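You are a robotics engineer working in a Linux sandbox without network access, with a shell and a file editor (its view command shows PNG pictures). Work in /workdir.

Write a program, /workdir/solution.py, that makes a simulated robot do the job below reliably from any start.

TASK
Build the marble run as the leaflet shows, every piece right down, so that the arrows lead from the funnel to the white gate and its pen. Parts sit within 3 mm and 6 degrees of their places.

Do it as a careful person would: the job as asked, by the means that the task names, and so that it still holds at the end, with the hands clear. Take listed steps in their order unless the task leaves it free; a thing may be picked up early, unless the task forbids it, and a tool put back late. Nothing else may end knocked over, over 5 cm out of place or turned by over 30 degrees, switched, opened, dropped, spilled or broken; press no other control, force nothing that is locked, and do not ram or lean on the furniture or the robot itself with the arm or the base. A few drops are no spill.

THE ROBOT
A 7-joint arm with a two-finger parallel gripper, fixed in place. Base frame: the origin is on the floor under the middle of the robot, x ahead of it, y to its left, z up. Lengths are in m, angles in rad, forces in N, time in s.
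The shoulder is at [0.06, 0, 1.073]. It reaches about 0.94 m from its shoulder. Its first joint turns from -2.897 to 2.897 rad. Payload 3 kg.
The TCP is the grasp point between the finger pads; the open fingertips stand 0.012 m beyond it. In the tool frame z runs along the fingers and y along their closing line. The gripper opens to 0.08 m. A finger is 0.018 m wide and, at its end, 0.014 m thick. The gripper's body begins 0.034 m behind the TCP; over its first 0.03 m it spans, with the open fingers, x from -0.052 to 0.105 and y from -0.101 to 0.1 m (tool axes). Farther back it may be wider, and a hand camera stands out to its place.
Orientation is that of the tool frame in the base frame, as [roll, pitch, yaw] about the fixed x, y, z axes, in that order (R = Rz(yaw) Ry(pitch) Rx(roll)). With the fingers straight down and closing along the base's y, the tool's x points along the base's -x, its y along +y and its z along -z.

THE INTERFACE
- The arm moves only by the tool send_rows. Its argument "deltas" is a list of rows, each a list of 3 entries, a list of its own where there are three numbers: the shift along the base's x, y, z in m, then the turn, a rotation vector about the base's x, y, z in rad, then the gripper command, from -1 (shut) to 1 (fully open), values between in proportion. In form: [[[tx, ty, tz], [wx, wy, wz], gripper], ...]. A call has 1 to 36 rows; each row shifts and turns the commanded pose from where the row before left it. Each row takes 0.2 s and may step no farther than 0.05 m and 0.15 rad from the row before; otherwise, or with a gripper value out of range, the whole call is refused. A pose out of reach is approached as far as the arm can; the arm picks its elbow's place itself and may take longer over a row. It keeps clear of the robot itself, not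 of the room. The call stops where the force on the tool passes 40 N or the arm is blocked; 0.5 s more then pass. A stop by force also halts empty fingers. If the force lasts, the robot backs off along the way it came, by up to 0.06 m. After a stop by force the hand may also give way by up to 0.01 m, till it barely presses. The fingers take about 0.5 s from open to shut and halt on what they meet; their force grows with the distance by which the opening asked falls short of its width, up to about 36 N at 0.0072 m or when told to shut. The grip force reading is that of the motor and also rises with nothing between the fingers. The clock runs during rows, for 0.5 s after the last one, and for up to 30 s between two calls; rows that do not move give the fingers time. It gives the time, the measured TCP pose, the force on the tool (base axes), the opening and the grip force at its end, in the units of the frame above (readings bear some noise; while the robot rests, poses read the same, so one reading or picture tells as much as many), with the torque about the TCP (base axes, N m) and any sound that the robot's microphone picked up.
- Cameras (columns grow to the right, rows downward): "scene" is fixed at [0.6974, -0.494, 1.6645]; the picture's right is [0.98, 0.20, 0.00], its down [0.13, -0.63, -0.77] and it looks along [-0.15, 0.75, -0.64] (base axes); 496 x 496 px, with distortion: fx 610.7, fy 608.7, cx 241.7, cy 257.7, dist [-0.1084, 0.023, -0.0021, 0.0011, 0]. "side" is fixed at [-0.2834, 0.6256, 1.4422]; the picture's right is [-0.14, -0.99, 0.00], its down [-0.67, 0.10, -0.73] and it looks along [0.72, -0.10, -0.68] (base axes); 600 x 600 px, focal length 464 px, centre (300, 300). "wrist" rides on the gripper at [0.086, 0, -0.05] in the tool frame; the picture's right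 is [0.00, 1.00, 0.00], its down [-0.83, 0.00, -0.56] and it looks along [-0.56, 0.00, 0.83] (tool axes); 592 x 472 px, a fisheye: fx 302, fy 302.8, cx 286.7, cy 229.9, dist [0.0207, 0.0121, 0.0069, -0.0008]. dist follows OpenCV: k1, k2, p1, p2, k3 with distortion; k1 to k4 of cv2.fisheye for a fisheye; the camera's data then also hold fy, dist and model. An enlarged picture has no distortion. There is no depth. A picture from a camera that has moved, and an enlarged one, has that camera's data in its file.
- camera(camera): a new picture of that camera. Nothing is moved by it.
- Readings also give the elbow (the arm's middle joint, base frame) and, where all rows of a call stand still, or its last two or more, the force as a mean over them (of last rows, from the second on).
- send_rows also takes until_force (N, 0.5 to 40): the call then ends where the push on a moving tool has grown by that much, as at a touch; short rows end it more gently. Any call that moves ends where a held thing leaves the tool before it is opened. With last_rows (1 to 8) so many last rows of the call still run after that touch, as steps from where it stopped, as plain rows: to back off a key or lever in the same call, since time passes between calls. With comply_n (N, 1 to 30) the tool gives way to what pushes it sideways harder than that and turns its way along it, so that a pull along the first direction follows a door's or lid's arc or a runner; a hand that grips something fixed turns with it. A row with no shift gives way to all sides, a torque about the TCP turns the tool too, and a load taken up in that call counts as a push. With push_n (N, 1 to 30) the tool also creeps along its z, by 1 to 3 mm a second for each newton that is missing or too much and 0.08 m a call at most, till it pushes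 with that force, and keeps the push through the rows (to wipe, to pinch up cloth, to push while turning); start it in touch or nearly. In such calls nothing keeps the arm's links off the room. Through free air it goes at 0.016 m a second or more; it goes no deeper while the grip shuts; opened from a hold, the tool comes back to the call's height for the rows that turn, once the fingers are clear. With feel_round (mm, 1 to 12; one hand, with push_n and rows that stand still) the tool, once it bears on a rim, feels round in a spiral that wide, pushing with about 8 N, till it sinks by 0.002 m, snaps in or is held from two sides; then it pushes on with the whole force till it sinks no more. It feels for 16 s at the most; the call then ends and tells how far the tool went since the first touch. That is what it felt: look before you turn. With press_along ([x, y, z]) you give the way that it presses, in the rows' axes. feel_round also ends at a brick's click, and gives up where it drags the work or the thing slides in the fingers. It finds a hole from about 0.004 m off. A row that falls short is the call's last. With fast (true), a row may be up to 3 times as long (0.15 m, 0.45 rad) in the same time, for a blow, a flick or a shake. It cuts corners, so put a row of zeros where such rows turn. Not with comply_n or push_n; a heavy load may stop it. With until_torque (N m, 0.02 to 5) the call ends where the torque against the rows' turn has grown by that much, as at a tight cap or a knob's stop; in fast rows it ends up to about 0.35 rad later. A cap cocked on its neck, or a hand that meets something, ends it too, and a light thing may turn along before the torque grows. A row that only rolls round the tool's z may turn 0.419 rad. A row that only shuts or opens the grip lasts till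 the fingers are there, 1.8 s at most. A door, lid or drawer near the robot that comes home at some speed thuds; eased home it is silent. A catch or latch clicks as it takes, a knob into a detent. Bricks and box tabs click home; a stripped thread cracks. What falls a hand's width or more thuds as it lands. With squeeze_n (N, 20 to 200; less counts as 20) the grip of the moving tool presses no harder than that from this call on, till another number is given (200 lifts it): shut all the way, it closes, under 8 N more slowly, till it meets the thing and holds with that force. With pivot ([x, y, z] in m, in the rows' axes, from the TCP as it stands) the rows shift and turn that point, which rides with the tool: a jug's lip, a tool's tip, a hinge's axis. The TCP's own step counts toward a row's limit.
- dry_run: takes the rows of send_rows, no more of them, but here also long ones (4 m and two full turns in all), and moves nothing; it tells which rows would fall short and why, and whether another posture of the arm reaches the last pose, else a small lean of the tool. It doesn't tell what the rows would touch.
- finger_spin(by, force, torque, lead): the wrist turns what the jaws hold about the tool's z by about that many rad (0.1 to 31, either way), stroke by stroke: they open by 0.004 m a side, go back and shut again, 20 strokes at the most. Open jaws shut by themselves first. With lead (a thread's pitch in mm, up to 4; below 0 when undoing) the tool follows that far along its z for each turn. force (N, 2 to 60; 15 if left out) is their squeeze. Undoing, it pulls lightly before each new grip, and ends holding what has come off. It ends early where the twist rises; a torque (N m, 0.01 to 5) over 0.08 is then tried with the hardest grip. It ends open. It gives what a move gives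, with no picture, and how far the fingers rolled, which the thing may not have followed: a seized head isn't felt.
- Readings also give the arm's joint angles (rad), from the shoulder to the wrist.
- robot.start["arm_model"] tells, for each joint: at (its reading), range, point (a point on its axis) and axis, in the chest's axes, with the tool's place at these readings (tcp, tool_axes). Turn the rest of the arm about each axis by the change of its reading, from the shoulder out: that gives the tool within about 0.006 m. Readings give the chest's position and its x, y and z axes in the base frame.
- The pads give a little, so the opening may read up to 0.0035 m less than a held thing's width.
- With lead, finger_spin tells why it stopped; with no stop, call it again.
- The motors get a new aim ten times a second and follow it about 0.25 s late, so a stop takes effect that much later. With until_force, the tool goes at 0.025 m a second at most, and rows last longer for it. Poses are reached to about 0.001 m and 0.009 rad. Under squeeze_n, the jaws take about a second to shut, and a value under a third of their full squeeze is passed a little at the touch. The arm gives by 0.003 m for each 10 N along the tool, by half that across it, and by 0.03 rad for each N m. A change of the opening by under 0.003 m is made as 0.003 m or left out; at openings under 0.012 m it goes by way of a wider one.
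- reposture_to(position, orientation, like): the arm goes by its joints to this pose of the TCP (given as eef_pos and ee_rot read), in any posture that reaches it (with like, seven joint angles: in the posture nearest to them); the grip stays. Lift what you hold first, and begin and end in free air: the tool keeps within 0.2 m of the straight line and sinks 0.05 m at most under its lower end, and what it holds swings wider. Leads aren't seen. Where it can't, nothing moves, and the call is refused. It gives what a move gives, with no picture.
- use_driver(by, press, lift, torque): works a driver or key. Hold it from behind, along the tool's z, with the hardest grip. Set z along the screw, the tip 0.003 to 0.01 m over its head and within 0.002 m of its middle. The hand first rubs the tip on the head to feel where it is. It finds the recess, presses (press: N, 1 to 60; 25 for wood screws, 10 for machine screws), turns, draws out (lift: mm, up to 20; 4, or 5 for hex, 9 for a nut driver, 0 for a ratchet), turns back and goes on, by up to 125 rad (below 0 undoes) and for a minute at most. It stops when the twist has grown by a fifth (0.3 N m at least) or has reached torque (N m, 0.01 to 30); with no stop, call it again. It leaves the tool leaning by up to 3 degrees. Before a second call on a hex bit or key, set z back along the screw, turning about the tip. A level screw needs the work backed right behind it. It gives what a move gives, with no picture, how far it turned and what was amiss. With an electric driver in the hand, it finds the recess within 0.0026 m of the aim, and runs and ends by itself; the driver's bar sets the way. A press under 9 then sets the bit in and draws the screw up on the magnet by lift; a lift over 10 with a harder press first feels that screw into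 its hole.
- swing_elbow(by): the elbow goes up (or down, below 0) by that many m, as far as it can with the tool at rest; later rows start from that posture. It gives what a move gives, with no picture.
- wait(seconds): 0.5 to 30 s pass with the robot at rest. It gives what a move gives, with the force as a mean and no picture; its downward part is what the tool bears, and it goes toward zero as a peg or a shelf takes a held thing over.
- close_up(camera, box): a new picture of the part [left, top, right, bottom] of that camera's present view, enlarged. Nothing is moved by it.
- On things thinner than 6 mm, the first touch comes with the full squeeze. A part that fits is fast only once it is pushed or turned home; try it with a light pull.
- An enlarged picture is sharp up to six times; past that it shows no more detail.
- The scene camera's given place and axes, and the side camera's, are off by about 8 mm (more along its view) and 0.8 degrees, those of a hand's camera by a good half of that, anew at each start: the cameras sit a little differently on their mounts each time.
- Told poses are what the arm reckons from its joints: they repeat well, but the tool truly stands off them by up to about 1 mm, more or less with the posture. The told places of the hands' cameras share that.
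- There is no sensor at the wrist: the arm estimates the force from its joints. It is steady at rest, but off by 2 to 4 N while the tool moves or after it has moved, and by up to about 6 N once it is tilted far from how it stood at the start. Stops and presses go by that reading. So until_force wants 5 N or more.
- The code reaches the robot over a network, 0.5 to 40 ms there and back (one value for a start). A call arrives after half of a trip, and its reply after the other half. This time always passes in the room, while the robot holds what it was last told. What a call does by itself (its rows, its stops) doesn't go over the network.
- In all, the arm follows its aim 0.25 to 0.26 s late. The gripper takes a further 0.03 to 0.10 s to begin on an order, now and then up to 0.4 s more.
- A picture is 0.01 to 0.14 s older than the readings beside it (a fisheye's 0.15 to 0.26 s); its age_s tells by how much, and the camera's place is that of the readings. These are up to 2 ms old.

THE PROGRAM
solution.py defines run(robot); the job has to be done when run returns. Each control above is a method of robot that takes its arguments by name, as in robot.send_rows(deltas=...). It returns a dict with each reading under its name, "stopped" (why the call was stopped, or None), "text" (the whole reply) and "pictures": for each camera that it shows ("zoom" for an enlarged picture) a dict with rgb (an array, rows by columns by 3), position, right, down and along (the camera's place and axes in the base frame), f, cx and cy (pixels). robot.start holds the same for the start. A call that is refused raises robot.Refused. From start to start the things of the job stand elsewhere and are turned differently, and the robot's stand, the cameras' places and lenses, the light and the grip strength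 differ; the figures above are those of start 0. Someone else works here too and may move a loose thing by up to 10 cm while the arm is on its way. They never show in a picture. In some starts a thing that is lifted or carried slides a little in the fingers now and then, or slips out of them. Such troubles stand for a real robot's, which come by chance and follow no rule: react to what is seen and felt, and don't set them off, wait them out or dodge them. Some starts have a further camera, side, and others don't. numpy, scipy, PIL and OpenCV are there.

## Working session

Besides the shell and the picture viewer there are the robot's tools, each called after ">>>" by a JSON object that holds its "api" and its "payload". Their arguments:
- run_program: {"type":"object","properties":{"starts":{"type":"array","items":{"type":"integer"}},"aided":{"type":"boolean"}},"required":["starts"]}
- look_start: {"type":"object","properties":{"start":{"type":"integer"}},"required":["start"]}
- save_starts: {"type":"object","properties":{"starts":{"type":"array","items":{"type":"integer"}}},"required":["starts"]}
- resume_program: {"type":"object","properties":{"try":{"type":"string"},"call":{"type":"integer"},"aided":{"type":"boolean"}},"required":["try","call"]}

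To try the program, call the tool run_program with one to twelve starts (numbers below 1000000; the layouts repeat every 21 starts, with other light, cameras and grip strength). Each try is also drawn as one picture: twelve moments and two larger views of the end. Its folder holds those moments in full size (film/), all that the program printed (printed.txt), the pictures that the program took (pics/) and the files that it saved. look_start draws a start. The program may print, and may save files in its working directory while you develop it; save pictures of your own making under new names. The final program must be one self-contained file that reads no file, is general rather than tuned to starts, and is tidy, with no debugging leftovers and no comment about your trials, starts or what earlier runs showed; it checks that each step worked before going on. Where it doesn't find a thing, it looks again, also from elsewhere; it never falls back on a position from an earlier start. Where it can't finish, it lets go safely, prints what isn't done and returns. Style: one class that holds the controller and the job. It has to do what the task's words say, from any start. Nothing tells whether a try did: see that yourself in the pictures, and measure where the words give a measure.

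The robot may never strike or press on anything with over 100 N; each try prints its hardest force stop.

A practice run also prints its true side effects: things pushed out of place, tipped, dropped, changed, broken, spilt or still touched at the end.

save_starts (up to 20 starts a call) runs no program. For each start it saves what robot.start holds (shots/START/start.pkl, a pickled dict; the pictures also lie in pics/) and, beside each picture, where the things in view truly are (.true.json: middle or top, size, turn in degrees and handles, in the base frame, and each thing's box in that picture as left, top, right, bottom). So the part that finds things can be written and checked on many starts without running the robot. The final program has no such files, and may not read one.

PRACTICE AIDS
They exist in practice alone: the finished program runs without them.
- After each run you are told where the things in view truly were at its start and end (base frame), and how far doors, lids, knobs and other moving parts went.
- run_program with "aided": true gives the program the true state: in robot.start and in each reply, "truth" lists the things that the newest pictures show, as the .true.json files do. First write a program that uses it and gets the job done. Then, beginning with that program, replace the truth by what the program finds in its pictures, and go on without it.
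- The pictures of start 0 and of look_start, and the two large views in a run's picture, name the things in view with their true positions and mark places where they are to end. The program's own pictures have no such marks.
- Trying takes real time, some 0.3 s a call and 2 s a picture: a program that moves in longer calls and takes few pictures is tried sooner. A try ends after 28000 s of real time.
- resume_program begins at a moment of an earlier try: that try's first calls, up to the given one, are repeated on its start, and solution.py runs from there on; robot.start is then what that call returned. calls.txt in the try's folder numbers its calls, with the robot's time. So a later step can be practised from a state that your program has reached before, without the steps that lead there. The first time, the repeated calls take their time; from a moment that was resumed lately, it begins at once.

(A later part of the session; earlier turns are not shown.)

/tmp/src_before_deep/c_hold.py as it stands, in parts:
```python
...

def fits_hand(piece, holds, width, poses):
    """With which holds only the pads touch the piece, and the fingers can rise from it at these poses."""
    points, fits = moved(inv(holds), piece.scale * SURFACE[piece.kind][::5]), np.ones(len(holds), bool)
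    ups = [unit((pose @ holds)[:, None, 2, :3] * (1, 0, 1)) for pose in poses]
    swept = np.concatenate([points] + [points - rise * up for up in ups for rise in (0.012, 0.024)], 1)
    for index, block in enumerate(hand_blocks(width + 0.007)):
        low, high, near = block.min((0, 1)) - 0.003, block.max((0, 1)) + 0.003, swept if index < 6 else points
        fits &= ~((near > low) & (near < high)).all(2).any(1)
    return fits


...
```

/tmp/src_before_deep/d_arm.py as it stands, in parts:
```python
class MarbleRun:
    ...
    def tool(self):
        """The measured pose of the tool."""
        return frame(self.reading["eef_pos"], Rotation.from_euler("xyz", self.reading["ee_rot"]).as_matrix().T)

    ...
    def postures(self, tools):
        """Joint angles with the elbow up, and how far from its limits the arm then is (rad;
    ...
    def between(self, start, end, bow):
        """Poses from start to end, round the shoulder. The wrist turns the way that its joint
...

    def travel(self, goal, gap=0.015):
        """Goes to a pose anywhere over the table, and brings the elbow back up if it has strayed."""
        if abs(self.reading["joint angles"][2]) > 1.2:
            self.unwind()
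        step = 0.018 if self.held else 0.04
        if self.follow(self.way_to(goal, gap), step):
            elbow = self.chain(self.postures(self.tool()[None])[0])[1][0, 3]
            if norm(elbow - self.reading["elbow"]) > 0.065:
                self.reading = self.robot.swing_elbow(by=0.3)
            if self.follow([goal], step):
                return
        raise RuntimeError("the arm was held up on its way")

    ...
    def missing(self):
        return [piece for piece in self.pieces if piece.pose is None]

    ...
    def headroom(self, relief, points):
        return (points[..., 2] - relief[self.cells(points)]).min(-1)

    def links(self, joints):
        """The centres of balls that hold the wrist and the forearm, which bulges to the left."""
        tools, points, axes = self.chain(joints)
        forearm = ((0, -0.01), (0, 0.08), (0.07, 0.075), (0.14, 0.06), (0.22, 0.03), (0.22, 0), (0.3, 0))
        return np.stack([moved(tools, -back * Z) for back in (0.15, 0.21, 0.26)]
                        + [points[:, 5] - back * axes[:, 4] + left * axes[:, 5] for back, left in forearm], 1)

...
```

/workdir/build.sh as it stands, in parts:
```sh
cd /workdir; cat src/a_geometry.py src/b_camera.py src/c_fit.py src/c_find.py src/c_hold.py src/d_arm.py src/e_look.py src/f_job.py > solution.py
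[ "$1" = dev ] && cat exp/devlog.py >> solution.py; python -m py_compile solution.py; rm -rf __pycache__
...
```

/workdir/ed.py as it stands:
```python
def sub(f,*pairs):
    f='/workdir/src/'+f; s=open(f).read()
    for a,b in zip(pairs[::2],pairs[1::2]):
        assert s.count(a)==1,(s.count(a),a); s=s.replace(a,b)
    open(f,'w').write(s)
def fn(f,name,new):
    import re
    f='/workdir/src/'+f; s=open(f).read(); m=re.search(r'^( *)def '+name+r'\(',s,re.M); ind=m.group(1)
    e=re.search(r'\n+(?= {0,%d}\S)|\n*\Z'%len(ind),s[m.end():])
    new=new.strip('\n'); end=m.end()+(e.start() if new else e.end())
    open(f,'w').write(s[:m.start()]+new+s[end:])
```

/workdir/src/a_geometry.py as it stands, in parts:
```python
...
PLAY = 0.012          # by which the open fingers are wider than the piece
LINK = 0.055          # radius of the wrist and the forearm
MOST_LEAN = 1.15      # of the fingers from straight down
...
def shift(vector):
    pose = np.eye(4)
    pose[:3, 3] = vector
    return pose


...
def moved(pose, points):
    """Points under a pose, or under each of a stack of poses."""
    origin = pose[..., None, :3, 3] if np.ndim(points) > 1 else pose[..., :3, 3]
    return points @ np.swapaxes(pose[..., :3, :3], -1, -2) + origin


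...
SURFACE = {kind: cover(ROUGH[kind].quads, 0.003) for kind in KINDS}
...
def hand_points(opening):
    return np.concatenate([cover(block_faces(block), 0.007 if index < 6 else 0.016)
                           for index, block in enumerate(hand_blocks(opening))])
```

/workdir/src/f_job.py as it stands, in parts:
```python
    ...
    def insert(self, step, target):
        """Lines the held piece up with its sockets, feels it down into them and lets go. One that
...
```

```bash
cd /workdir && cat src/f_job.py
```

```text
    # Planning

    def place_of(self, step):
        """The pose that the leaflet gives the piece of a step."""
        _, _, along, storey, yaw = LEAFLET[step]
        place = self.base.scale * np.array([SPACING * along, 0, FIRST_FOOT + STOREY * storey])
        return shift(self.base.pose[:3, 3]) @ turn(bearing(self.base.pose[:3, 0]) * Z) @ shift(place) @ turn(yaw * Z)

    def is_loaded(self, piece):
        """Whether another piece is built on this one."""
        return piece.step is not None and any(
            other.step > piece.step and set(columns(other.step)) & set(columns(piece.step)) for other in self.built())

    def parking(self, piece, tilt, reliefs):
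        """Poses for setting a piece down on free parts of the board (yaws x spots), and which fit."""
        half = self.board.half - 0.03
        spots = moved(self.board.pose, grid(around(half[0], 0.01), around(half[1], 0.01), [0]))
        room = cKDTree(np.concatenate([surface(thing)[:, :2] for thing in self.things(piece)])).query(spots[:, :2])[0]
        room -= 0.3 * np.maximum(abs(norm((spots - self.shoulder)[:, :2], axis=1) - 0.55) - 0.08, 0)
        chosen = []
        for _ in range(6):
            chosen.append(spots[room.argmax()])
            room[norm(spots - chosen[-1], axis=1) < 0.06] = -1
        poses = np.array([[resting(piece, spot, tilt, yaw, spin_of(piece)).pose for spot in chosen]
                          for yaw in circle(16)])
        under = reliefs[1][self.cells(moved(poses, piece.scale * SURFACE[piece.kind][::5]))]
        return poses, (abs(under - self.board.pose[2, 3]) < 0.001).all(2)

    def move_costs(self, piece, holds, flaws, width, targets, reliefs):
        """How awkward it is to take a piece to these targets (yaws x spots) by each of these holds.
        Only the holds that are best for picking it up are tried."""
        costs = np.full((*targets.shape[:2], len(holds)), np.inf)
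        ends, some = (piece.pose, targets[0, 0]), np.flatnonzero(np.isfinite(flaws) & from_above(targets[0, 0] @ holds))
        for pose in ends:
            corners = moved(pose @ holds[some], hand_blocks(width + PLAY).reshape(-1, 3))
            some = some[corners[..., 2].min(1) > self.ground.min()]
        picks = flaws[some] + self.strain(piece.pose @ holds[some], width + PLAY, reliefs)
        leans = np.arccos(-(targets[0, 0] @ holds[some])[:, 2, 2].clip(-1))
        best = np.argsort(picks + 2 * leans ** 2)[:min(np.isfinite(picks).sum(), 600)]
        best = best[fits_hand(piece, holds[some[best]], width, ends)][:40 if targets.shape[1] > 1 else 120]
        puts = self.strain((targets[:, :, None] @ holds[some[best]]).reshape(-1, 4, 4), width + PLAY, reliefs)
        costs[..., some[best]] = picks[best] + puts.reshape(*targets.shape[:2], len(best))
        return costs

    def first_move(self, piece, pose, stops, goals, easy, reliefs):
        """The hold, its width and the target of the first move that takes a piece from a pose to
        one of the goals, setting it down at these tilts on the way. In an easy insertion the
        fingers point down and have a good hold."""
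        there = changed(piece, pose=pose)
        holds, widths, flaws = all_holds(there)
        if stops:
            targets, fitting = self.parking(piece, stops[0], reliefs)
        else:
            targets, fitting = goals[:, None], np.ones((len(goals), 1), bool)
            flaws[rubs_column(piece, holds, widths.max()) | easy & ((holds[:, 2, 2] > -0.93) | (flaws >= 3))] = np.inf
        flaws += self.random.uniform(0, 0.4 + 0.3 * self.setbacks, len(holds))    # so as not to repeat a bad hold
        costs = np.full((*fitting.shape, len(holds)), np.inf)
        for width in set(widths):
            some = widths == width
            costs[..., some] = self.move_costs(there, holds[some], flaws[some], width, targets, reliefs)
        costs[~fitting] = np.inf
        for yaw in np.argsort(costs.min((1, 2)))[:4 if stops == [0] else None]:
            spot, hold = np.unravel_index(costs[yaw].argmin(), costs[yaw].shape)
            if np.isinf(costs[yaw, spot, hold]):
                break
            move = SimpleNamespace(hold=holds[hold], width=widths[hold], target=targets[yaw, spot], final=not stops)
            if move.final or goals is None or self.first_move(piece, move.target, stops[1:], goals, easy, reliefs):
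                return move
        return None

    def plan(self, piece, step):
        """The first move on the simplest way that brings a piece to its place, if that is free.
        Failing that, a move that brings it nearer to upright, or at least into the open."""
        spins = [0] if piece.kind in ("gate", "chute") else circle(24)
        goals = np.array([self.place_of(step) @ turn(spin * Z) for spin in spins])
        tilt, reliefs = rest_of(piece), self.reliefs(piece)
        others = [other for other in self.loose() if other is not piece]
        if within(0.003, others, surface(changed(piece, pose=goals[0]))).any():
            return None
        ways = [([], goals, True), ([0], goals, True), ([], goals, False)]
        ways += [([tilt, 0], goals, True), ([tilt], goals, False)]
        if tilt:
            nearer = [other for other in np.radians([0, 90, -90]) if abs(other) < abs(tilt)]
            ways += [([other], None, False) for other in [*nearer, tilt]]
        moves = (self.first_move(piece, piece.pose, *way, reliefs) for way in ways)
        return next(filter(None, moves), None)

    def pinch(self, piece):
        """A move without a target, that takes a hemmed-in round piece by whatever sides there is room for."""
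        points, reliefs, moves = surface(piece), self.reliefs(piece), []
        for yaw in circle(36):
            upright = shift(points.mean(0)) @ turn(yaw * Z) @ FINGERS_DOWN
            across = moved(inv(upright), points)[:, 1]
            centred = upright @ shift((across.min() + across.max()) / 2 * Y)
            tools = np.array([centred @ turn(lean * Y) @ shift(-0.005 * Z) for lean in around(0.9, 0.1)])
            costs = self.strain(tools, np.ptp(across) + PLAY, reliefs) + 100 * np.ptp(across)
            moves += [SimpleNamespace(hold=inv(piece.pose) @ tool, width=np.ptp(across), target=None, cost=cost)
                      for tool, cost in zip(tools, costs) if np.isfinite(cost)]
        return min(moves, key=lambda move: move.cost, default=None)

    def make_room(self, piece, step):
        """A loose piece next to this one or to its place, or else this one, and a move into the open."""
        needed = cKDTree(np.concatenate([surface(piece), surface(changed(piece, pose=self.place_of(step)))]))

        def gap(other):
            return needed.query(surface(other))[0].min()
        for other in sorted(self.loose(), key=lambda other: (other.shunts, other is piece, gap(other))):
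            if gap(other) < 0.1 and other.shunts < 4 and self.inspect(other):
                move = self.first_move(other, other.pose, [rest_of(other)], None, False, self.reliefs(other))
                move = move or (other.kind != "chute" and self.pinch(other))
                if move:
                    other.shunts += 1
                    return other, move
        raise RuntimeError(f"there is no way to take the {piece.colour} {piece.kind}")

    # Handling

    def pick(self, piece, move):
        """Makes sure that the piece is still there, grips it and lifts it."""
        self.grip(move.width + PLAY)
        self.travel(above(piece.pose @ move.hold, 0.055))
        found = refit(piece, [self.picture(middle(piece))], self.things(piece), 0.001)
        if found.score < 0.2:
            raise RuntimeError(f"the {piece.colour} {piece.kind} isn't where it was")
        self.approach(above(piece.pose @ move.hold, 0.038))
        if self.lower(piece.pose @ move.hold) > 0.003:
            raise RuntimeError("the fingers met something on their way down")
        self.grip(0)
        self.held, self.hold, self.picked_at = piece, inv(piece.pose) @ self.tool(), self.tool()
        if move.target is not None and abs(self.width + 0.001 - move.width) > 0.004:
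            self.release()
            raise RuntimeError(f"the fingers missed the {piece.colour} {piece.kind}")
        self.follow([above(self.tool(), 0.02)], 0.01)

    def release(self):
        self.held.pose, self.held = self.tool() @ inv(self.hold), None
        self.grip(self.width + PLAY)
        self.follow([above(self.tool(), 0.045)], 0.015)

    def tool_for(self, target):
        """The tool's pose that puts the held piece at a target, if there is just room for it."""
        tool, hand = target @ self.hold, self.relief(self.held, CELL)
        reliefs = hand, hand, self.relief(self.held, LINK + 0.02) + LINK
        if np.isinf(self.strain(shift(0.003 * Z) @ tool[None], self.width, reliefs, 0)[0]):
            raise RuntimeError(f"the {self.held.colour} {self.held.kind} has slid too far in the hand")
        return tool

    def set_down(self, target):
        self.travel(shift(0.04 * Z) @ target @ self.hold)
        self.measure_hold(self.picture(self.tool()[:3, 3], 0.06))
        tool = self.tool_for(target)
        self.approach(shift(0.02 * Z) @ tool)
        self.lower(tool, 0.005)
        self.release()

    def socket_pose(self, step, spin, view):
        """Where a step's piece goes: into the sockets, measured anew where the view shows them,
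        and a little toward its ideal place, lest their play add up."""
        ideal, sockets = self.place_of(step), []
        for column in columns(step):
            below = [self.base, *(piece for piece in self.built() if column in columns(piece.step))][-1]
            planned = below.pose if below is self.base else self.place_of(below.step)
            found = refit(below, [view], self.things(below), 0.001)
            if found.score < 0.2 and outline_length(below, [view], self.things(below)) > 400:
                raise RuntimeError("the run isn't where it was")
            socket = moved(sized(self.base), SPACING * column * X) * (1, 1, 0) + ideal[2, 3] * Z
            sockets.append(moved((found if found.score > SEEN else below).pose @ inv(planned), socket))
        centre = np.mean(sockets, 0)
        yaw = wrapped(bearing(sockets[-1] - sockets[0]) - bearing(self.base.pose[:3, 0])) if sockets[1:] else 0
        off = (ideal[:3, 3] - centre) * (1, 1, 0)
        return shift(centre + unit(off) * min(0.55 * norm(off), 0.001) - ideal[:3, 3]) @ ideal @ turn((yaw + spin) * Z)

    def insert(self, step, target):
        """Lines the held piece up with its sockets, feels it down into them and lets go. One that
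        catches on a rim is let go as well: it then drops home, whereas a pull may lift the run."""
        piece, spin = self.held, bearing((inv(self.place_of(step)) @ target)[:3, 0])
        stations = np.array([shift(0.04 * Z) @ target @ self.hold @ shift(y * Y) for y in (0.04, -0.04, 0)])
        strain = self.strain(stations, self.width, self.reliefs(piece))
        self.travel(stations[np.argmin(strain + (0, 1, 3))] if np.isfinite(strain).any() else stations[-1])
        view = self.picture((self.tool()[:3, 3] + target[:3, 3]) / 2, 0.08)
        self.measure_hold(view)
        target = self.socket_pose(step, spin, view)
        self.follow([shift(0.03 * Z) @ self.tool_for(target), shift(0.024 * Z) @ target @ self.hold], 0.015)
        self.measure_hold(self.picture(self.tool()[:3, 3], 0.06))
        self.approach(shift((SPIGOT + 0.003) * Z) @ self.tool_for(target))
        if self.lower(target @ self.hold, 0.005) > SPIGOT + 0.0025:
            raise RuntimeError(f"the {piece.colour} {piece.kind} didn't go in")
        self.release()
        piece.pose = target

    def is_seated(self, piece, step):
        """Whether a piece is right down at its place and turned as the leaflet shows. At first its
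        turn is judged strictly, as later pieces may add to it."""
        off = inv(self.place_of(step)) @ piece.pose
        ends = MIDDLE + np.outer(np.subtract(columns(step), LEAFLET[step][2]), SPACING * X)
        ways, yaw = moved(off, ends) - ends, bearing(off[:3, 0]) if piece.kind in ("gate", "chute") else 0
        return (norm(ways.mean(0)[:2]) < 0.0026 and abs(ways[:, 2]).max() < 0.003 and off[2, 2] > np.cos(0.08)
                and abs(yaw) < min(0.035 + 0.008 * piece.tries, 0.08))

    def confirm(self, piece, step):
        """Counts a step as done if its piece is seen to be seated."""
        whole, enlarged = self.study(piece)
        self.track_run(whole + enlarged, [self.base.pose])
        found = find_askew(piece, enlarged, self.things(piece))
        if found.score < SEEN:
            raise RuntimeError(f"the {piece.colour} {piece.kind} isn't where it was put")
        self.refine(piece, found, enlarged)
        if self.is_seated(piece, step):
            piece.step = step

    # The job

    def advance(self, step):
        """Brings a piece for this step to its place, or one move nearer to it."""
        (colour, kind), place = LEAFLET[step][:2], self.place_of(step)[:3, 3]
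        choice = [piece for piece in self.loose() if piece.colour == colour]
        if not choice:
            raise RuntimeError(f"no {colour} {kind} was found")

        def rank(piece):
            """First one that is there already, then those that the growing run would hem in."""
            distance, hemmed = norm(middle(piece) - place), within(0.07, [self.base], middle(piece)[:2])
            return distance > 0.04, piece.tries // 4, not hemmed, distance - piece.pose[2, 2]
        piece = min(choice, key=rank)
        piece.tries += 1
        views = self.inspect(piece)
        if not views:
            raise RuntimeError(f"the {colour} {kind} isn't where it was")
        if not self.setbacks:
            self.check_neighbours(piece, views)
        if self.is_seated(piece, step):
            piece.step = step
            return
        move = self.plan(piece, step)
        if not move:
            piece, move = self.make_room(piece, step)
        self.pick(piece, move)
        if move.target is None:
            self.free_hand()
        elif move.final:
            self.insert(step, move.target)
            self.confirm(piece, step)
        else:
            self.set_down(move.target)

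    def free_hand(self):
        """Draws the hand up, and lowers what it holds, which may hang low, onto the board nearby."""
        self.follow([above(self.tool(), 0.03)], 0.015)
        if self.held:
            reliefs = self.reliefs(self.held)
            parkings = [self.parking(self.held, tilt, reliefs) for tilt in RESTS[self.held.kind]]
            tools = np.concatenate([poses[fitting] for poses, fitting in parkings]) @ self.hold
            costs = self.strain(tools, self.width + PLAY, reliefs) + 3 * norm((tools - self.tool())[:, :3, 3], axis=1)
            tool = tools[costs.argmin()] if np.isfinite(costs).any() else self.picked_at
            self.travel(shift(0.04 * Z) @ tool, 0.04)
            self.lower(tool, 0.005)
            self.release()

    def steps_left(self):
        return sorted(set(range(len(LEAFLET))) - {piece.step for piece in self.pieces})

    def check_run(self):
        """Looks once more at the topmost pieces, which are in place only if all below them are."""
        for piece in self.built()[:-1]:
            if not self.is_loaded(piece):
                step, piece.step = piece.step, None
                self.confirm(piece, step)

    def build(self):
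        for _ in range(90):
            try:
                if self.setbacks:
                    self.free_hand()
                if self.setbacks or not self.base:
                    self.take_stock()
                if self.steps_left():
                    self.advance(self.steps_left()[0])
                if not self.steps_left():
                    self.check_run()
                self.setbacks = 0
            except (RuntimeError, ValueError, cv2.error, self.robot.Refused) as setback:
                print(f"Setback: {setback}.")
                self.setbacks += 1
            if self.setbacks > 9 or not self.steps_left():
                break
        self.finish()

    def finish(self):
        """Leaves the hand empty and clear, and tells what isn't done."""
        try:
            self.free_hand()
        except (RuntimeError, ValueError, cv2.error, self.robot.Refused):
            self.held = None
            self.lower(shift((self.ground.min() - self.tool()[2, 3]) * Z) @ self.tool())
            self.grip(FULL_OPENING)
            self.follow([above(self.tool(), 0.1)])
        left = ", ".join(" ".join(LEAFLET[step][:2]) for step in self.steps_left())
        print(f"Not built in: {left}." if left else "The marble run is built.")


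def run(robot):
    MarbleRun(robot).build()
```

```bash
cd /workdir && cat src/e_look.py && cat exp/devlog.py && cat exp/s2.py && cat ed.py
```

```text
    # Looking

    def picture(self, point=None, half=0.09):
        """A view from the hand; given a point, an enlarged one of that much (m) to each side of it."""
        self.reading = self.robot.wait(seconds=0.5)    # pictures are older than the readings beside them
        self.check_grip()
        if point is None:
            view = make_view(self.robot.camera(camera="wrist")["pictures"]["wrist"])
        else:
            lens = changed(make_view(self.robot.start["pictures"]["wrist"]), pose=self.tool() @ self.mount @ self.seat)
            radius = int(min(lens.focal[0] * np.arctan2(half, norm(point - lens.pose[:3, 3])), 170))
            spot = np.clip(project(lens, point).astype(int), radius, np.array(lens.rgb.shape[1::-1]) - radius - 1)
            box = np.r_[spot - radius, spot + radius].tolist()
            view = make_view(self.robot.close_up(camera="wrist", box=box)["pictures"]["zoom"])
        view.pose = view.told @ self.seat
        view.free = open_sight(view, self.mount @ self.seat, self.width)
        return mark_edges(view)

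    def aim_camera(self, point, yaw, tilt, distance):
        """Points the camera at a point, as nearly as it can with the hand turned and tilted so."""
        across, tools, flaws = np.cross(unit((point - self.shoulder) * (1, 1, 0)), Z), [], []
        for more, lean, far in product(wrapped(circle(24)), (-0.4, -0.2, 0, 0.2, 0.4, 0.6), (1, 1.25, 1.55)):
            tool = turn(lean * across) @ turn((yaw + more) * Z) @ FINGERS_DOWN @ turn(tilt * Y)
            tools.append(shift(point - moved(tool @ self.mount, far * distance * Z)) @ tool)
            flaws.append(2 * abs(more) + 3 * abs(lean) + 3 * far)
        hand, wrist = self.relief(None, 0.03) + 0.03, self.relief(None, LINK + 0.06) + LINK + 0.02
        flaws += self.strain(np.array(tools), FULL_OPENING, (hand, hand, wrist))
        if np.isfinite(flaws.min()):
            self.travel(tools[flaws.argmin()])

    def glance(self, point, yaw, tilt, distance):
        self.aim_camera(point, yaw, tilt, distance)
        return self.picture()

    def sweep(self, twist, thorough=False):
        """Views along the board's far side and back along its near side."""
        span, count, distance = (1.35, 6, 0.27) if thorough else (1.1, 4, 0.33)
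        yaw, stations = bearing(self.board.pose[:3, 0]) + twist, np.linspace(-span, span, count) * self.board.half[1]
        far = [(0.11 * X + y * Y, yaw + 2.7 + 1.5 * y, 0.5) for y in stations]
        near = [(-0.05 * X - y * Y, yaw, 0.25) for y in stations]
        return [self.glance(moved(self.board.pose, point), yaw, tilt, distance) for point, yaw, tilt in far + near]

    def reseat(self, seat, views):
        self.seat = seat
        for view in views:
            view.pose = view.told @ seat

    def map_room(self, spots):
        cells = np.dstack([*(np.indices(self.ground.shape) + 0.5 - len(self.ground) / 2) * CELL, 0 * self.ground])
        on_board = (abs(moved(inv(self.board.pose), cells + self.centre)[..., :2]) < self.board.half).all(2)
        self.ground = np.float32(self.board.pose[2, 3] - BOARD * ~on_board)
        clutter = find_clutter(spots, self.board)
        np.maximum.at(self.ground, self.cells(clutter), clutter[:, 2])

    def survey(self, twist):
        """Calibrates the camera and finds the board, what stands round it and the base. Gives the views."""
        yaw, near = bearing(self.centre - self.shoulder) + twist, self.centre
        views = [self.glance(near, yaw + more, tilt, distance)
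                 for more, tilt, distance in ((0, 0, 0.5), (-1.3, 0.55, 0.45), (1.3, 0.55, 0.45), (2.9, 0.55, 0.45))]
        for swept in (False, True):
            views += self.sweep(twist) if swept else []
            seat, spots = calibrate(views)
            self.reseat(seat if swept else self.seat, views)
            self.board = find_board(views, np.r_[near[:2], find_level(views, near)])
            near = self.board.pose[:3, 3]
            self.map_room(spots)
        base = find_base(views, self.board)
        self.reseat(self.seat @ fit_camera(base, views, 0.005), views)
        if sighting([base], views) < SEEN:
            raise RuntimeError("the base wasn't found")
        views += [self.glance(base.pose[:3, 3], yaw + more, tilt, 0.22)
                  for more, tilt in ((-1.4, 0), (0, -0.1), (0.7, 0.55), (1.5, 0), (3.0, 0.1))]
        for slack in (0.003, 0.0015):
            self.reseat(self.seat @ fit_camera(base, views, slack), views)
        self.base, self.grey = base, tone(surface(base), views)
        self.board = find_board(views, np.r_[near[:2], base.pose[2, 3]])
        self.map_room(spots)
        for piece in self.pieces:
            piece.scale = base.scale
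        return views

    def built(self):
        return sorted((piece for piece in self.pieces if piece.step is not None), key=lambda piece: piece.step)

    def loose(self):
        return [piece for piece in self.things(self.base) if piece.step is None]

    def track_run(self, views, guesses):
        """Follows the base, which may slide, with all that is built on it, from guesses at its pose."""
        run, loose, fits = [self.base, *self.built()], self.loose(), []
        for guess in guesses:
            there = [changed(thing, pose=guess @ inv(self.base.pose) @ thing.pose) for thing in run]
            motion = fit_motion(there, views, 0.004, (0.002, 0.002, 0.03), loose)
            there = [changed(thing, pose=motion @ thing.pose) for thing in there]
            fits.append((sighting(there, views, loose), there))
        score, there = max(fits, key=lambda found: found[0])
        if score < FAINT:
            raise RuntimeError("the base isn't where it was")
        for thing, found in zip(run, there):
            thing.pose = found.pose

    def shows(self, piece, views):
        return refit(piece, facing(views, middle(piece), 5), self.things(piece), 0.002).score > SEEN

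    def review(self, thorough):
        """Looks over the whole table, and from close by at what doesn't show at its place. Gives the views."""
        views = self.sweep(self.random.uniform(-0.5, 0.5), thorough)
        self.track_run(views, [self.base.pose, find_base(views, self.board).pose])
        for point in moved(self.base.pose, grid([-0.09, 0.09], [-0.11, 0.11], [0])) if thorough else ():
            views.append(self.glance(point, bearing(point - self.shoulder) + 2.7, 0.6, 0.3))
        for piece in self.built()[::-1] + self.loose():
            if not (self.is_loaded(piece) or self.shows(piece, views)):
                if not (self.inspect(piece) and piece.step is not None and self.is_seated(piece, piece.step)):
                    piece.step = None
        return views

    def hunt(self, views, phantoms, propped=False):
        """Looks for the missing pieces in the views, and from close by at those it isn't sure of.
        What turns out to be something else is added to the phantoms."""
        wanted = self.missing()
        find_pieces(wanted, views, self.board, self.grey, self.things() + phantoms, propped)
        for piece in wanted:
            guess = changed(piece)
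            if piece.pose is not None and piece.score < SURE and not self.inspect(piece, SURE):
                phantoms.append(guess)

    def take_stock(self):
        """Finds where everything is. While pieces are missing, it also looks on top of the run, and
        then over the table again, from nearer by."""
        phantoms = []
        self.hunt(self.review(thorough=False) if self.base else self.survey(0.3 * self.setbacks), phantoms)
        for step in self.steps_left()[:2]:
            for piece in [piece for piece in self.missing() if piece.colour == LEAFLET[step][0]][:1]:
                piece.pose = self.place_of(step)
                self.inspect(piece, SURE)
        views = self.review(thorough=True) if self.missing() else []
        for propped in (False, False, True, True):
            if self.missing():
                self.hunt(views, phantoms, propped)

    def study(self, piece):
        """Whole and enlarged views of a piece from two sides, showing its arrow or window if they can."""
        point = middle(piece)
        outward = bearing(point - self.shoulder) + 0.6
        yaw = bearing(piece.pose[:3, 1]) if piece.kind in ("gate", "chute") else outward
        if piece.kind == "chute" and np.cos(yaw - outward) < 0:
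            yaw += np.pi
        whole, enlarged = [], []
        for more in (-0.6, 0.6):
            self.aim_camera(point, yaw + more, -0.1, 0.24)
            whole.append(self.picture())
            enlarged.append(self.picture(point))
        return whole, enlarged

    def refine(self, piece, found, views):
        """Gives a piece its exact pose. A gate is looked at again until its window has been faced."""
        others = self.things(piece)
        for _ in range(3):
            found = refit(find_window(found, views, others) if piece.kind == "gate" else found, views, others, 0.001)
            surprise, piece.pose = norm(turn_between(piece.pose, found.pose)), found.pose
            if piece.kind != "gate" or surprise < 0.3 or piece.pose[2, 2] < 0.9:
                return
            views = views[-2:] + self.study(piece)[1]

    def inspect(self, piece, least=SEEN):
        """Measures a loose piece from close by and gives the whole views. If it doesn't reach the
        least score, it counts as missing, and there are none."""
        (whole, enlarged), others = self.study(piece), self.things(piece)
        spot = np.r_[middle(piece)[:2], self.board.pose[2, 3] - BOARD]
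        found = find_askew(piece, enlarged, others)
        for propped in (False, True):
            if not propped or found.score < SURE:
                anew = recognise(piece, spot, bearing(piece.pose[:3, 0]), enlarged, others, propped)
                better = evidence(anew, enlarged, others) > 1.04 * evidence(found, enlarged, others)
                if better and own_score(anew, enlarged, nearby(others, spot)) > SEEN:
                    found = anew
        if found.score < least or colour_misses(found, enlarged, self.grey, [piece.colour]) > 1.3:
            piece.pose = None
            return []
        self.refine(piece, found, enlarged)
        return whole

    def check_neighbours(self, piece, views):
        for other in self.things(piece):
            if norm(middle(other) - middle(piece)) < 0.25 and len(facing(views, middle(other), 2)) == 2:
                if agreement([other], views, grid(*[around(0.002, 0.002)] * 3), self.things(other)).max() < FAINT:
                    raise RuntimeError("something has been moved")

    def measure_hold(self, view):
        """Finds how the piece sits in the hand."""
        piece, tool = self.held, self.tool()
        piece.pose = tool @ inv(self.hold)
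        found = find_slid(piece, tool, view, self.things(piece))
        if found.score < SEEN:
            raise RuntimeError(f"the {piece.colour} {piece.kind} sits oddly in the hand")
        if piece.kind != "chute":    # a round piece's spin hardly shows from here, and the pads keep it
            found = spun(found, -bearing((inv(piece.pose) @ found.pose)[:3, 0]))
        piece.pose, self.hold = found.pose, inv(found.pose) @ tool


import time, pickle, traceback, functools
LOG=open('log.txt','w',buffering=1); T0=time.time(); ME=[None]; PICS=[0]
def L(*a): print(f'[{time.time()-T0:.0f}]',*a,file=LOG)
def mm(v): return '('+' '.join(f'{x*1e3:.1f}' for x in np.ravel(v))+')'
def dg(v): return '('+' '.join(f'{np.degrees(x):.1f}' for x in np.ravel(v))+')'
def diff(a,b): return mm(moved(b,MIDDLE)-moved(a,MIDDLE))+dg(turn_between(a,b))
def dshow(v,things,others):
    u,n,sh=draw(v,outline(things,v.pose[:3,3],others)); im=np.ascontiguousarray(v.rgb[...,::-1])
    for p in u[sh>0]: cv2.circle(im,tuple((p*8).round().astype(int).tolist()),7,(0,255,0),-1,cv2.LINE_AA,3)
    return im
_refit=refit
def refit(piece,views,others,slack=.003):
    r=_refit(piece,views,others,slack); who=traceback.extract_stack(limit=2)[0].name
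    if who in ('inspect','polish','pick','socket_pose','find_askew','shows','refine'):
        L('   refit',who,getattr(piece,'colour','base'),f'{r.score:.2f}',diff(piece.pose,r.pose),[getattr(v,'n',0) for v in views])
        if who!='shows':
            for v in views: cv2.imwrite(f'v{v.n:03d}.jpg',dshow(v,[r],others))
    return r
def wrap(name,after):
    f=getattr(MarbleRun,name)
    def g(self,*a,**k):
        b=self.base.pose if self.base else None
        r=f(self,*a,**k); self.was=b
        try: after(self,r,*a)
        except Exception as e: L('LOGBUG',name,repr(e))
        return r
    setattr(MarbleRun,name,g)
def _pic(s,r,*a):
    PICS[0]+=1; r.n=PICS[0]
    pickle.dump((changed(r,tones=0,strength=0,angles=0,free=0,rgb=cv2.imencode('.jpg',r.rgb,[1,97,7,0x111111])[1]),s.reading['gripper_width'],s.tool(),s.base,s.pieces,s.held,s.hold),open('views.pkl','ab'))
wrap('picture',_pic)
def _fol(s,r,poses,*a):
    if traceback.extract_stack(limit=3)[0].name=='approach': L('    app',mm((s.tool()-poses[-1])[:3,3]),mm(turn_between(poses[-1],s.tool())))
    q=np.array(s.reading['joint angles']); d=q-s.postures(s.tool()[None])[0][0]
    if (not r and 'as was asked' not in str(s.reading['stopped'])): L('   follow',r,str(s.reading['stopped'] or (not r and 'reach'))[:110].replace('\n',' '),'short',mm((poses[-1]-s.tool())[:3,3]),'q',q.round(1).tolist(),'F',s.reading['contact_force'])
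wrap('follow',_fol)
wrap('travel',lambda s,r,g:abs(s.reading['joint angles'][2])>1.3 and L('  flipped',np.round(s.reading['joint angles'],1).tolist()))
wrap('lower',lambda s,r,p,*a:L('  lower',mm(r),'xy',mm((s.tool()-p)[:2,3])))
wrap('grip',lambda s,r,o:o or L('  grip',s.reading['gripper_width'],s.reading['gripper_force']))
wrap('track_run',lambda s,r,v,*a:L('  track',True,diff(s.was,s.base.pose),f'{sighting([s.base,*s.built()],v):.2f}'))
wrap('is_seated',lambda s,r,p,k:norm((s.place_of(k)-p.pose)[:3,3])>.03 or L('  seated',k,p.colour,r,diff(s.place_of(k),p.pose)))
def state(s): pickle.dump({k:v for k,v in vars(s).items() if k not in('robot','reading')}|{'reading':{k:v for k,v in s.reading.items() if k!='pictures'}},open(f'state{PICS[0]:03d}.pkl','wb'))
def _plan(s,m,p,k):
    if not m: state(s); return L('PLAN none',k,p.colour)
    L('PLAN',k,p.colour,p.kind,mm(middle(p)),f'tilt {np.degrees(np.arccos(p.pose[2,2].clip(-1,1))):.0f}','final' if m.final else 'park'+mm(m.target[:3,3]),'hold',mm(m.hold[:3,3]),'leans',dg([norm(lean_and_yaw(x@m.hold)[0]) for x in (p.pose,m.target)]),'clock',s.reading['clock'])
wrap('plan',_plan)
def _sur(s,r,*a):
    state(s); L('SURVEY seat',mm(s.seat[:3,3]),mm(turn_between(np.eye(4),s.seat)),'scale',round(s.base.scale,4),'base',mm(moved(sized(s.base),np.array([0,-.0275,.01]))),dg(bearing(s.base.pose[:3,0])),'missing',[p.colour for p in s.pieces if p.pose is None])
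def _rev(s,r,*a):
    _sur(s,r)
    if s.missing():
        T=s.robot.camera(camera='scene').get('truth',[]); C={p.colour for p in s.missing()}
        L('TRUE',[(t['name'].split()[0],t['centre'],t.get('tilt'),t['yaw']) for t in T if t['name'].split()[0] in C and 'marble' in t['name'] and min(norm(middle(p)-t['centre']) for p in s.things())>.01])
wrap('take_stock',_rev); wrap('review',lambda s,r:L('  review',len(r),[p.colour for p in s.missing()],'pic',PICS[0]))
wrap('unwind',lambda s,r:L('  unwind',np.round(s.reading['joint angles'],1).tolist(),s.reading['stopped'],s.reading['eef_pos']))
wrap('inspect',lambda s,r,p,*a:(a or not r) and L('  inspect',p.colour,a,bool(r) and mm(middle(p)),'pic',PICS[0]))
wrap('make_room',lambda s,r,*a:L('  ROOM',r[0].colour,'pinch' if r[1].target is None else mm(r[1].target[:3,3]),round(r[1].width,4)))
def _si(self,*a): Exception.__init__(self,*a); L('SETBACK',*a,ME[0].board and mm(moved(inv(ME[0].board.pose),ME[0].tool()[:3,3])),'pic',PICS[0],'>'.join([f.name for f in traceback.extract_stack() if f.name not in('g','_si')][-3:]))
class RuntimeError(Exception): __init__=_si
FAULT=0.0
def run(robot):
    F={}; RNG=np.random.default_rng()
    class R:
        def __getattr__(_,n): return getattr(robot,n)
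        def send_rows(_,deltas,**k):
            if not s.held: F['at']=None; F['n']=0
            elif FAULT and 'until_force' not in k:
                if F['at'] is None: F['at']=RNG.integers(2,38) if RNG.random()<FAULT else 1e9
                i=F['at']-F['n']; F['n']+=len(deltas)
                if 0<=i<len(deltas):
                    g=min(1.,2*(s.reading['gripper_width']+.006)/.08-1); z=[0,0,0]
                    if i: robot.send_rows(deltas=deltas[:i])
                    r=robot.send_rows(deltas=[deltas[i],[*deltas[i][:2],g],[z,z,g],[z,z,g],[[0,0,.03],z,g],[z,z,g],[z,z,-1.]]); L('DROP at',mm(r['eef_pos'])); return r
            return robot.send_rows(deltas=deltas,**k)
        def swing_elbow(_,by):
            a=s.reading; r=robot.swing_elbow(by=by); m=s.chain(s.postures(s.tool()[None])[0])[1][0,3]
            L('    swing',a['joint angles'][1:3],r['joint angles'][1:3],mm(a['elbow']-m),mm(r['elbow']-m),mm(np.array(r['eef_pos'])-a['eef_pos'])); return r
    s=ME[0]=MarbleRun(R())
    try: s.build()
    except Exception as e: L('CRASH',repr(e),[(f.name,f.lineno) for f in traceback.extract_tb(e.__traceback__) if f.name!='g']); print('CRASH',repr(e)[:200])
    finally: state(s); L('END',len(s.built()),'clock',s.reading['clock'])
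from dev import *
rows=[]
for d in sorted(sum((glob.glob(f'/workdir/runs/{g}_start*') for g in sys.argv[1:]),[])):
    R=d.split('/')[-1]; r=records(R); st=pickle.load(open(sorted(glob.glob(d+'/state*.pkl'))[0],'rb')); cam=st['mount']@st['seat']
    sc={int(l.split('[')[-1][:-2]):float(l.split()[4]) for l in open(d+'/log.txt') if 'refit polish' in l}
    for n in sorted(r)[:-1]:
        a,b=r[n],r[n+1]
        if a[5] and a[5].kind=='chute' and n in sc:
            P=moved(inv(a[6]@cam),a[5].scale*SURFACE['chute']); ends=np.array([[-.055,0,0],[.055,0,0]])
            dev=norm(moved(inv(a[6]),ends)-moved(inv(b[6]),ends),axis=1).max()
            rows.append((norm(P,axis=1).min()*1e3,P[:,2].min()*1e3,sc[n],dev*1e3,R,n))
rows.sort()
for r in rows[:14]: print('%.1f %.1f %.2f %.1f %s %d'%r)
A=np.array([r[:4] for r in rows])
for lo,hi in ((0,16),(16,20),(20,24),(24,28),(28,34),(34,99)):
    m=(A[:,0]>=lo)&(A[:,0]<hi)
    if m.any(): print(lo,hi,m.sum(),'score',np.percentile(A[m,2],[0,50]),'dev',np.percentile(A[m,3],[50,90]))
def sub(f,*pairs):
    f='/workdir/src/'+f; s=open(f).read()
    for a,b in zip(pairs[::2],pairs[1::2]):
        assert s.count(a)==1,(s.count(a),a); s=s.replace(a,b)
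    open(f,'w').write(s)
def fn(f,name,new):
    import re
    f='/workdir/src/'+f; s=open(f).read(); m=re.search(r'^( *)def '+name+r'\(',s,re.M); ind=m.group(1)
    e=re.search(r'\n+(?= {0,%d}\S)|\n*\Z'%len(ind),s[m.end():])
    new=new.strip('\n'); end=m.end()+(e.start() if new else e.end())
    open(f,'w').write(s[:m.start()]+new+s[end:])
```

```bash
cd /workdir && cat exp/p2.py; echo ------; cat exp/p3.py; echo -----; cat exp/p4.py; echo -----; cat dev.py; nproc; ls runs | tail -5; ls runs/031* | head -30
```

```text
# offline planning for every resting attitude of every kind, at random free places
exec(open('/workdir/dev.py').read())
R=pickle.load(open('/tmp/base.pkl','rb')); W=pickle.load(open('/tmp/pieces.pkl','rb'))
def one(s):
    st=pickle.load(open(f'/workdir/shots/{s}/start.pkl','rb')); m=MarbleRun(SimpleNamespace(start=st)); m.reading=dict(st)
    M,P,m.board,m.base=R[s]; m.pieces=W[s]; m.map_room(P); out=[]; rng=np.random.default_rng(s)
    for p in m.pieces: p.step=None; p.tries=0
    for k in range(13):
        p=[p for p in m.pieces if p.colour==LEAFLET[k][0] and p.step is None][0]
        if k in (2,7,8,9,12):
            for tilt in RESTS[p.kind][1:]:
                while True:
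                    spot=moved(m.board.pose,np.r_[rng.uniform(-1,1,2)*m.board.half,0]); q=resting(p,spot,tilt,rng.uniform(0,7),0 if p.kind=='chute' else rng.uniform(0,7))
                    if not within(.02,m.things(p),surface(q)[:,:2]).any(): break
                p.pose=q.pose; seq=f'{p.kind}{np.degrees(tilt):.0f}'
                for n in range(6):
                    mv=m.plan(p,k)
                    if not mv: seq+='>NONE'; break
                    p.pose=mv.target; seq+='>'+('F%.0f'%np.degrees(norm(lean_and_yaw(mv.target@mv.hold)[0])) if mv.final else '%.0f'%np.degrees(np.arccos(mv.target[2,2].clip(-1,1))))
                    if mv.final: break
                out.append(seq)
        p.pose=m.place_of(k); p.step=k
    print(s,round(m.base.scale,2),*out,flush=True)
from multiprocessing import Pool
Pool(2).map(one,[int(a) for a in sys.argv[1:]] or sorted(W),1)
------
# offline planning for pieces fallen near the run
exec(open('/workdir/dev.py').read())
R=pickle.load(open('/tmp/base.pkl','rb')); W=pickle.load(open('/tmp/pieces.pkl','rb'))
def one(s):
    st=pickle.load(open(f'/workdir/shots/{s}/start.pkl','rb')); m=MarbleRun(SimpleNamespace(start=st)); m.reading=dict(st)
    M,P,m.board,m.base=R[s]; m.pieces=W[s]; m.map_room(P); out=[]; rng=np.random.default_rng(s)
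    for p in m.pieces: p.step=None; p.tries=0
    for k in range(13):
        p=[p for p in m.pieces if p.colour==LEAFLET[k][0] and p.step is None][0]
        keep=[(q,q.pose) for q in m.loose()]
        for q,_ in keep: q.pose=None
        if k in (7,8,9,12):
            for tilt in list(RESTS[p.kind])+([np.pi/2]*2 if p.kind=='tube' else []):
                while True:
                    loc=rng.uniform(-1,1,2)*(.2,.13); spot=moved(m.base.pose,np.r_[loc,0]); q=resting(p,spot,tilt,rng.uniform(0,7),0 if p.kind=='chute' else rng.uniform(0,7))
                    if not within(.002,m.things(p),surface(q)[:,:2]).any(): break
                p.pose=q.pose; seq=''
                for n in range(5):
                    mv=m.plan(p,k)
                    if not mv: seq='NONE'; break
                    p.pose=mv.target
                    if mv.final: seq='ok'; break
                out.append((p.kind,round(np.degrees(tilt)),seq,k,s,(loc*1e3).round().tolist(),round(np.degrees(wrapped(2*bearing((inv(m.base.pose)@q.pose)[:3,0]))/2))))
        for q,x in keep: q.pose=x
        p.pose=m.place_of(k); p.step=k
    return out
from multiprocessing import Pool
O=sum(Pool(2).map(one,sorted(W)[:int(sys.argv[1])],1),[])
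for key in sorted({o[:2] for o in O}):
    o=[x for x in O if x[:2]==key]; print(key,len(o),Counter(x[2] for x in o),[x[3:] for x in o if x[2]!='ok'][:3])
-----
# offline planning for pieces fallen near the run
exec(open('/workdir/dev.py').read())
R=pickle.load(open('/tmp/base.pkl','rb')); W=pickle.load(open('/tmp/pieces.pkl','rb'))
def one(s):
    st=pickle.load(open(f'/workdir/shots/{s}/start.pkl','rb')); m=MarbleRun(SimpleNamespace(start=st)); m.reading=dict(st)
    M,P,m.board,m.base=R[s]; m.pieces=W[s]; m.map_room(P); out=[]; rng=np.random.default_rng(s)
    for p in m.pieces: p.step=None; p.tries=0
    for k in range(13):
        p=[p for p in m.pieces if p.colour==LEAFLET[k][0] and p.step is None][0]
        keep=[(q,q.pose) for q in m.loose()]
        for q,_ in keep: q.pose=None
        if k in (8,9,11,12):
            for tilt in list(RESTS[p.kind])+([np.pi/2]*2 if p.kind=='tube' else []):
                while True:
                    loc=rng.uniform(-1,1,2)*(.2,.13); spot=moved(m.base.pose,np.r_[loc,0]); q=resting(p,spot,tilt,rng.uniform(0,7),0 if p.kind=='chute' else rng.uniform(0,7))
                    if not within(.002,m.things(p),surface(q)[:,:2]).any(): break
                p.pose=q.pose; seq=''
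                mv=m.pinch(p); seq='ok' if mv else 'NONE'
                if mv and not fits_hand(p,mv.hold[None],mv.width,[p.pose])[0]: seq='nofit'
                out.append((p.kind,round(np.degrees(tilt)),seq,k,s,(loc*1e3).round().tolist(),round(np.degrees(wrapped(2*bearing((inv(m.base.pose)@q.pose)[:3,0]))/2))))
        for q,x in keep: q.pose=x
        p.pose=m.place_of(k); p.step=k
    return out
from multiprocessing import Pool
O=sum(Pool(2).map(one,sorted(W)[:int(sys.argv[1])],1),[])
for key in sorted({o[:2] for o in O}):
    o=[x for x in O if x[:2]==key]; print(key,len(o),Counter(x[2] for x in o),[x[3:] for x in o if x[2]!='ok'][:3])
-----
import glob,json,time,pickle,sys,os
exec(compile(''.join(open(f'/workdir/src/{_f}.py').read() for _f in 'a_geometry b_camera c_fit c_find c_hold d_arm e_look f_job'.split()),'/workdir/solution.py','exec'))
from tools_truth import truth
from mont import mont
np.set_printoptions(precision=3,suppress=True,linewidth=200)
MOUNT=frame([0.0858,0,-0.0497],[[0,1,0],[-.8269,0,-.5623],[-.5623,0,.8269]])
RUNS={int(d.split('start')[1]):d for d in sorted(glob.glob('/workdir/runs/00[78]_start*'))}
def loadpic(f):
    p=json.load(open(f[:-3]+'json')); p['rgb']=cv2.imread(f)[...,::-1].copy(); return p
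def load(s):
    V=[make_view(loadpic(f)) for f in sorted(glob.glob(RUNS[s]+'/pics/*wrist.png'))]
    for v in V: v.free=open_sight(v,MOUNT,.08)
    return V
def tz(s): return [t for t in truth(s%21) if 'base' in t['name']][0]['foot_top_z'][0]-.006
def show(v,things,others=(),crop=None,size=400):
    st=outline(things,v.pose[:3,3],others); u,n,sh=draw(v,st); sh=sh>0
    if crop is None: c=(u[sh].min(0)+u[sh].max(0))/2 if sh.any() else v.centre; r=np.ptp(u[sh],axis=0).max()*.65 if sh.any() else 200
    else: c=np.array(v.rgb.shape[1::-1])/2; r=c[0]
    k=size/(2*r); A=np.array([[k,0,size/2-k*c[0]],[0,k,size/2-k*c[1]]]); im=cv2.warpAffine(v.rgb[...,::-1],A,(size,size),flags=cv2.INTER_CUBIC)
    for p in u[sh]@A[:,:2].T+A[:,2]: cv2.circle(im,tuple((p*8).round().astype(int).tolist()),5,(0,255,0),-1,cv2.LINE_AA,3)
    return im
def true(s,name): return [t for t in truth(s%21) if name in t['name']]
def err(s,p,T=None):
    T=min(T or true(s,p.colour),key=lambda t:norm(t['centre']-middle(p)))
    c=moved(sized(p),SURFACE[p.kind][:,2].max()/2*Z)
    o=f"{norm(c-T['centre'])*1e3:.0f}"
    dt=np.degrees(np.arccos(min(1,p.pose[2,2])))-T['tilt']; dy=np.degrees(wrapped(bearing(p.pose[:3,0])-np.radians(T['yaw'])))
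    return o+(f"t{dt:.0f}" if abs(dt)>4 else '')+(f"y{dy:.0f}" if p.kind=='chute' and abs(dy)>2 else '')
def records(run):
    R={}; f=open(f'/workdir/runs/{run}/views.pkl','rb')
    while True:
        try: r=pickle.load(f)
        except EOFError: return R
        R[r[0].n]=r
_R={}
def at(run,n):
    """(controller, view) at picture n of a run"""
    if run not in _R: _R[run]=records(run)
    v,w,tool,base,pieces,held,hold=pickle.loads(pickle.dumps(_R[run][n]))
    s=MarbleRun.__new__(MarbleRun); vars(s).update(pickle.load(open(sorted(glob.glob(f'/workdir/runs/{run}/state*.pkl'))[0],'rb')))
    s.base,s.pieces,s.held,s.hold=base,pieces,held,hold; s.width=w
    s.reading.update(eef_pos=tool[:3,3],ee_rot=Rotation.from_matrix(tool[:3,:3]).as_euler('xyz'),gripper_width=w)
    v.rgb=cv2.imdecode(v.rgb,1); v.pose=v.told@s.seat; v.free=open_sight(v,s.mount@s.seat,w)
    return s,mark_edges(v)
def pc(s,colour,near=None): return min((p for p in s.pieces if p.colour==colour and p.pose is not None),key=lambda p:0 if near is None else norm(middle(p)[:2]-near))
def tile(ims,cols,f='/tmp/m.png'):
    ims=list(ims); ims+=[0*ims[0]]*(-len(ims)%cols); cv2.imwrite(f,np.vstack([np.hstack(ims[i:i+cols]) for i in range(0,len(ims),cols)]))
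2
031_start307
031_start308
031_start309
031_start310
031_start312
runs/031_start300:
calls.txt
film
film.png
log.txt
pics
printed.txt
solution.py
state017.pkl
state116.pkl
state197.pkl
v019.jpg
v021.jpg
v022.jpg
v023.jpg
v024.jpg
v026.jpg
v028.jpg
v030.jpg
v032.jpg
v033.jpg
v034.jpg
v035.jpg
v037.jpg
v039.jpg
v041.jpg
v043.jpg
v045.jpg
v047.jpg
v048.jpg
```

```bash
cd /workdir && cat > /tmp/e1.py <<'EOF'
import sys; sys.path.insert(0,'/workdir')
from ed import *
sub('c_hold.py',
'''for up in ups for rise in (0.012, 0.024)], 1)''','''for up in ups for rise in (0.006, 0.012, 0.018, 0.024)], 1)''',
'''def fits_hand(''','''def crowds_lens(piece, holds, lens):
    """With which holds the piece is too near the hand's camera to be measured by it."""
    return cKDTree(piece.scale * SURFACE[piece.kind]).query(moved(holds, lens[:3, 3]))[0] < 0.021


def fits_hand(''')
fn('d_arm.py','way_to','''
    def way_to(self, goal):
        """Poses that lead to above the goal, over everything in between, with the joints at ease."""
        bodies, relief = [(hand_points(round(self.width, 2)), 0)], self.relief(self.held, 0.024)
        if self.held:
            bodies.append((moved(inv(self.hold), self.held.scale * SURFACE[self.held.kind]), SAG))
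        if not self.held or self.missing():
            relief = np.maximum(relief, self.ground.min() + 0.055)
        wide = self.relief(self.held, LINK + 0.1) + LINK    # the elbow strays on the way
        paths = [self.between(self.tool(), goal, bow) for bow in (0, 0.3, -0.3, 0.6)]
        for path in paths:
            heights, rooms = path[:, 2, 3], [self.headroom(relief, moved(path, body)) - sag for body, sag in bodies]
            spare = np.min([*rooms, self.headroom(wide, self.links(self.postures(path)[0]))], 0) - 0.015
            needed = np.maximum(ndimage.maximum_filter1d(heights - spare, 3), heights.min() if self.held else heights)
            heights[:] = np.minimum(np.maximum.accumulate(needed), np.maximum.accumulate(needed[::-1])[::-1])
        ease = np.array([min(self.postures(path)[1].min(), 0.3) for path in paths])
        return paths[np.argmax(ease > ease.max() - 0.08)]
''')
sub('d_arm.py','def travel(self, goal, gap=0.015):','def travel(self, goal):','self.way_to(goal, gap)','self.way_to(goal)')
sub('a_geometry.py','''LINK = 0.055 ''','''SAG = 0.02            # by which a carried piece may have slid down in the fingers
LINK = 0.055 ''')
sub('f_job.py','self.travel(shift(0.04 * Z) @ tool, 0.04)','self.travel(shift(0.04 * Z) @ tool)',
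'stations = np.array([shift(0.04 * Z) @ target','stations = np.array([shift(0.045 * Z) @ target',
'''        flaws += self.random.uniform(0, 0.4 + 0.3 * self.setbacks, len(holds))    # so as not to repeat a bad hold
''','''        flaws[crowds_lens(piece, holds, self.mount @ self.seat)] = np.inf
        flaws += self.random.uniform(0, 0.4 + 0.3 * self.setbacks, len(holds))    # so as not to repeat a bad hold
''')
EOF
python /tmp/e1.py; python lg.py 031 309 -b | head -70
```

```text
== 031_start309
0 blue t0 fin (4.8 5.0)  L-0.0 w34.4 SLIP[0, 27, 9]
[257]   review 8 [blue] pic 30
4 red t90 park (44.8 45.0)  L11.5
[576] SETBACK the fingers met something on their way down (-78.1 -448.2 27.5) pic 79 build>advance>pick
[630]   review 8 [] pic 87
4 red t90 park (45.0 45.0)  L11.7
[656] SETBACK the fingers met something on their way down (-78.3 -447.2 27.3) pic 92 build>advance>pick
[707]   review 8 [] pic 100
4 red t90 park (45.0 45.0)  L10.9
[737] SETBACK the fingers met something on their way down (-78.8 -447.1 26.3) pic 105 build>advance>pick
[788]   review 8 [] pic 113
4 red t90 park (44.8 45.0)  L11.5
[818] SETBACK the fingers met something on their way down (-78.8 -445.5 27.3) pic 118 build>advance>pick
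[874]   review 8 [] pic 126
4 red t90 park (44.8 45.0)  L-0.4 w32.9 L-0.2
10 purple t0 park (10.0 10.0)  L-0.4 w34.4 L0.1
10 purple t0 fin (0.1 0.0)  L-0.0 w25.4 L4.8 seat[-0.0, 0.1, 0.0] yaw-0.1
11 yellow t90 park (4.8 5.0)  L-0.8 w32.9 L0.1
11 yellow t90 park (50.1 40.0)  L-0.5 w33.2 L0.2
[1917] END 13 clock 1645.1
   min find 0.72 refi 0.73 pick 0.72 swings 15 track 0.52 show 0.49 poli 0.62 sock 0.0 worst [1.1, 2.4]
```

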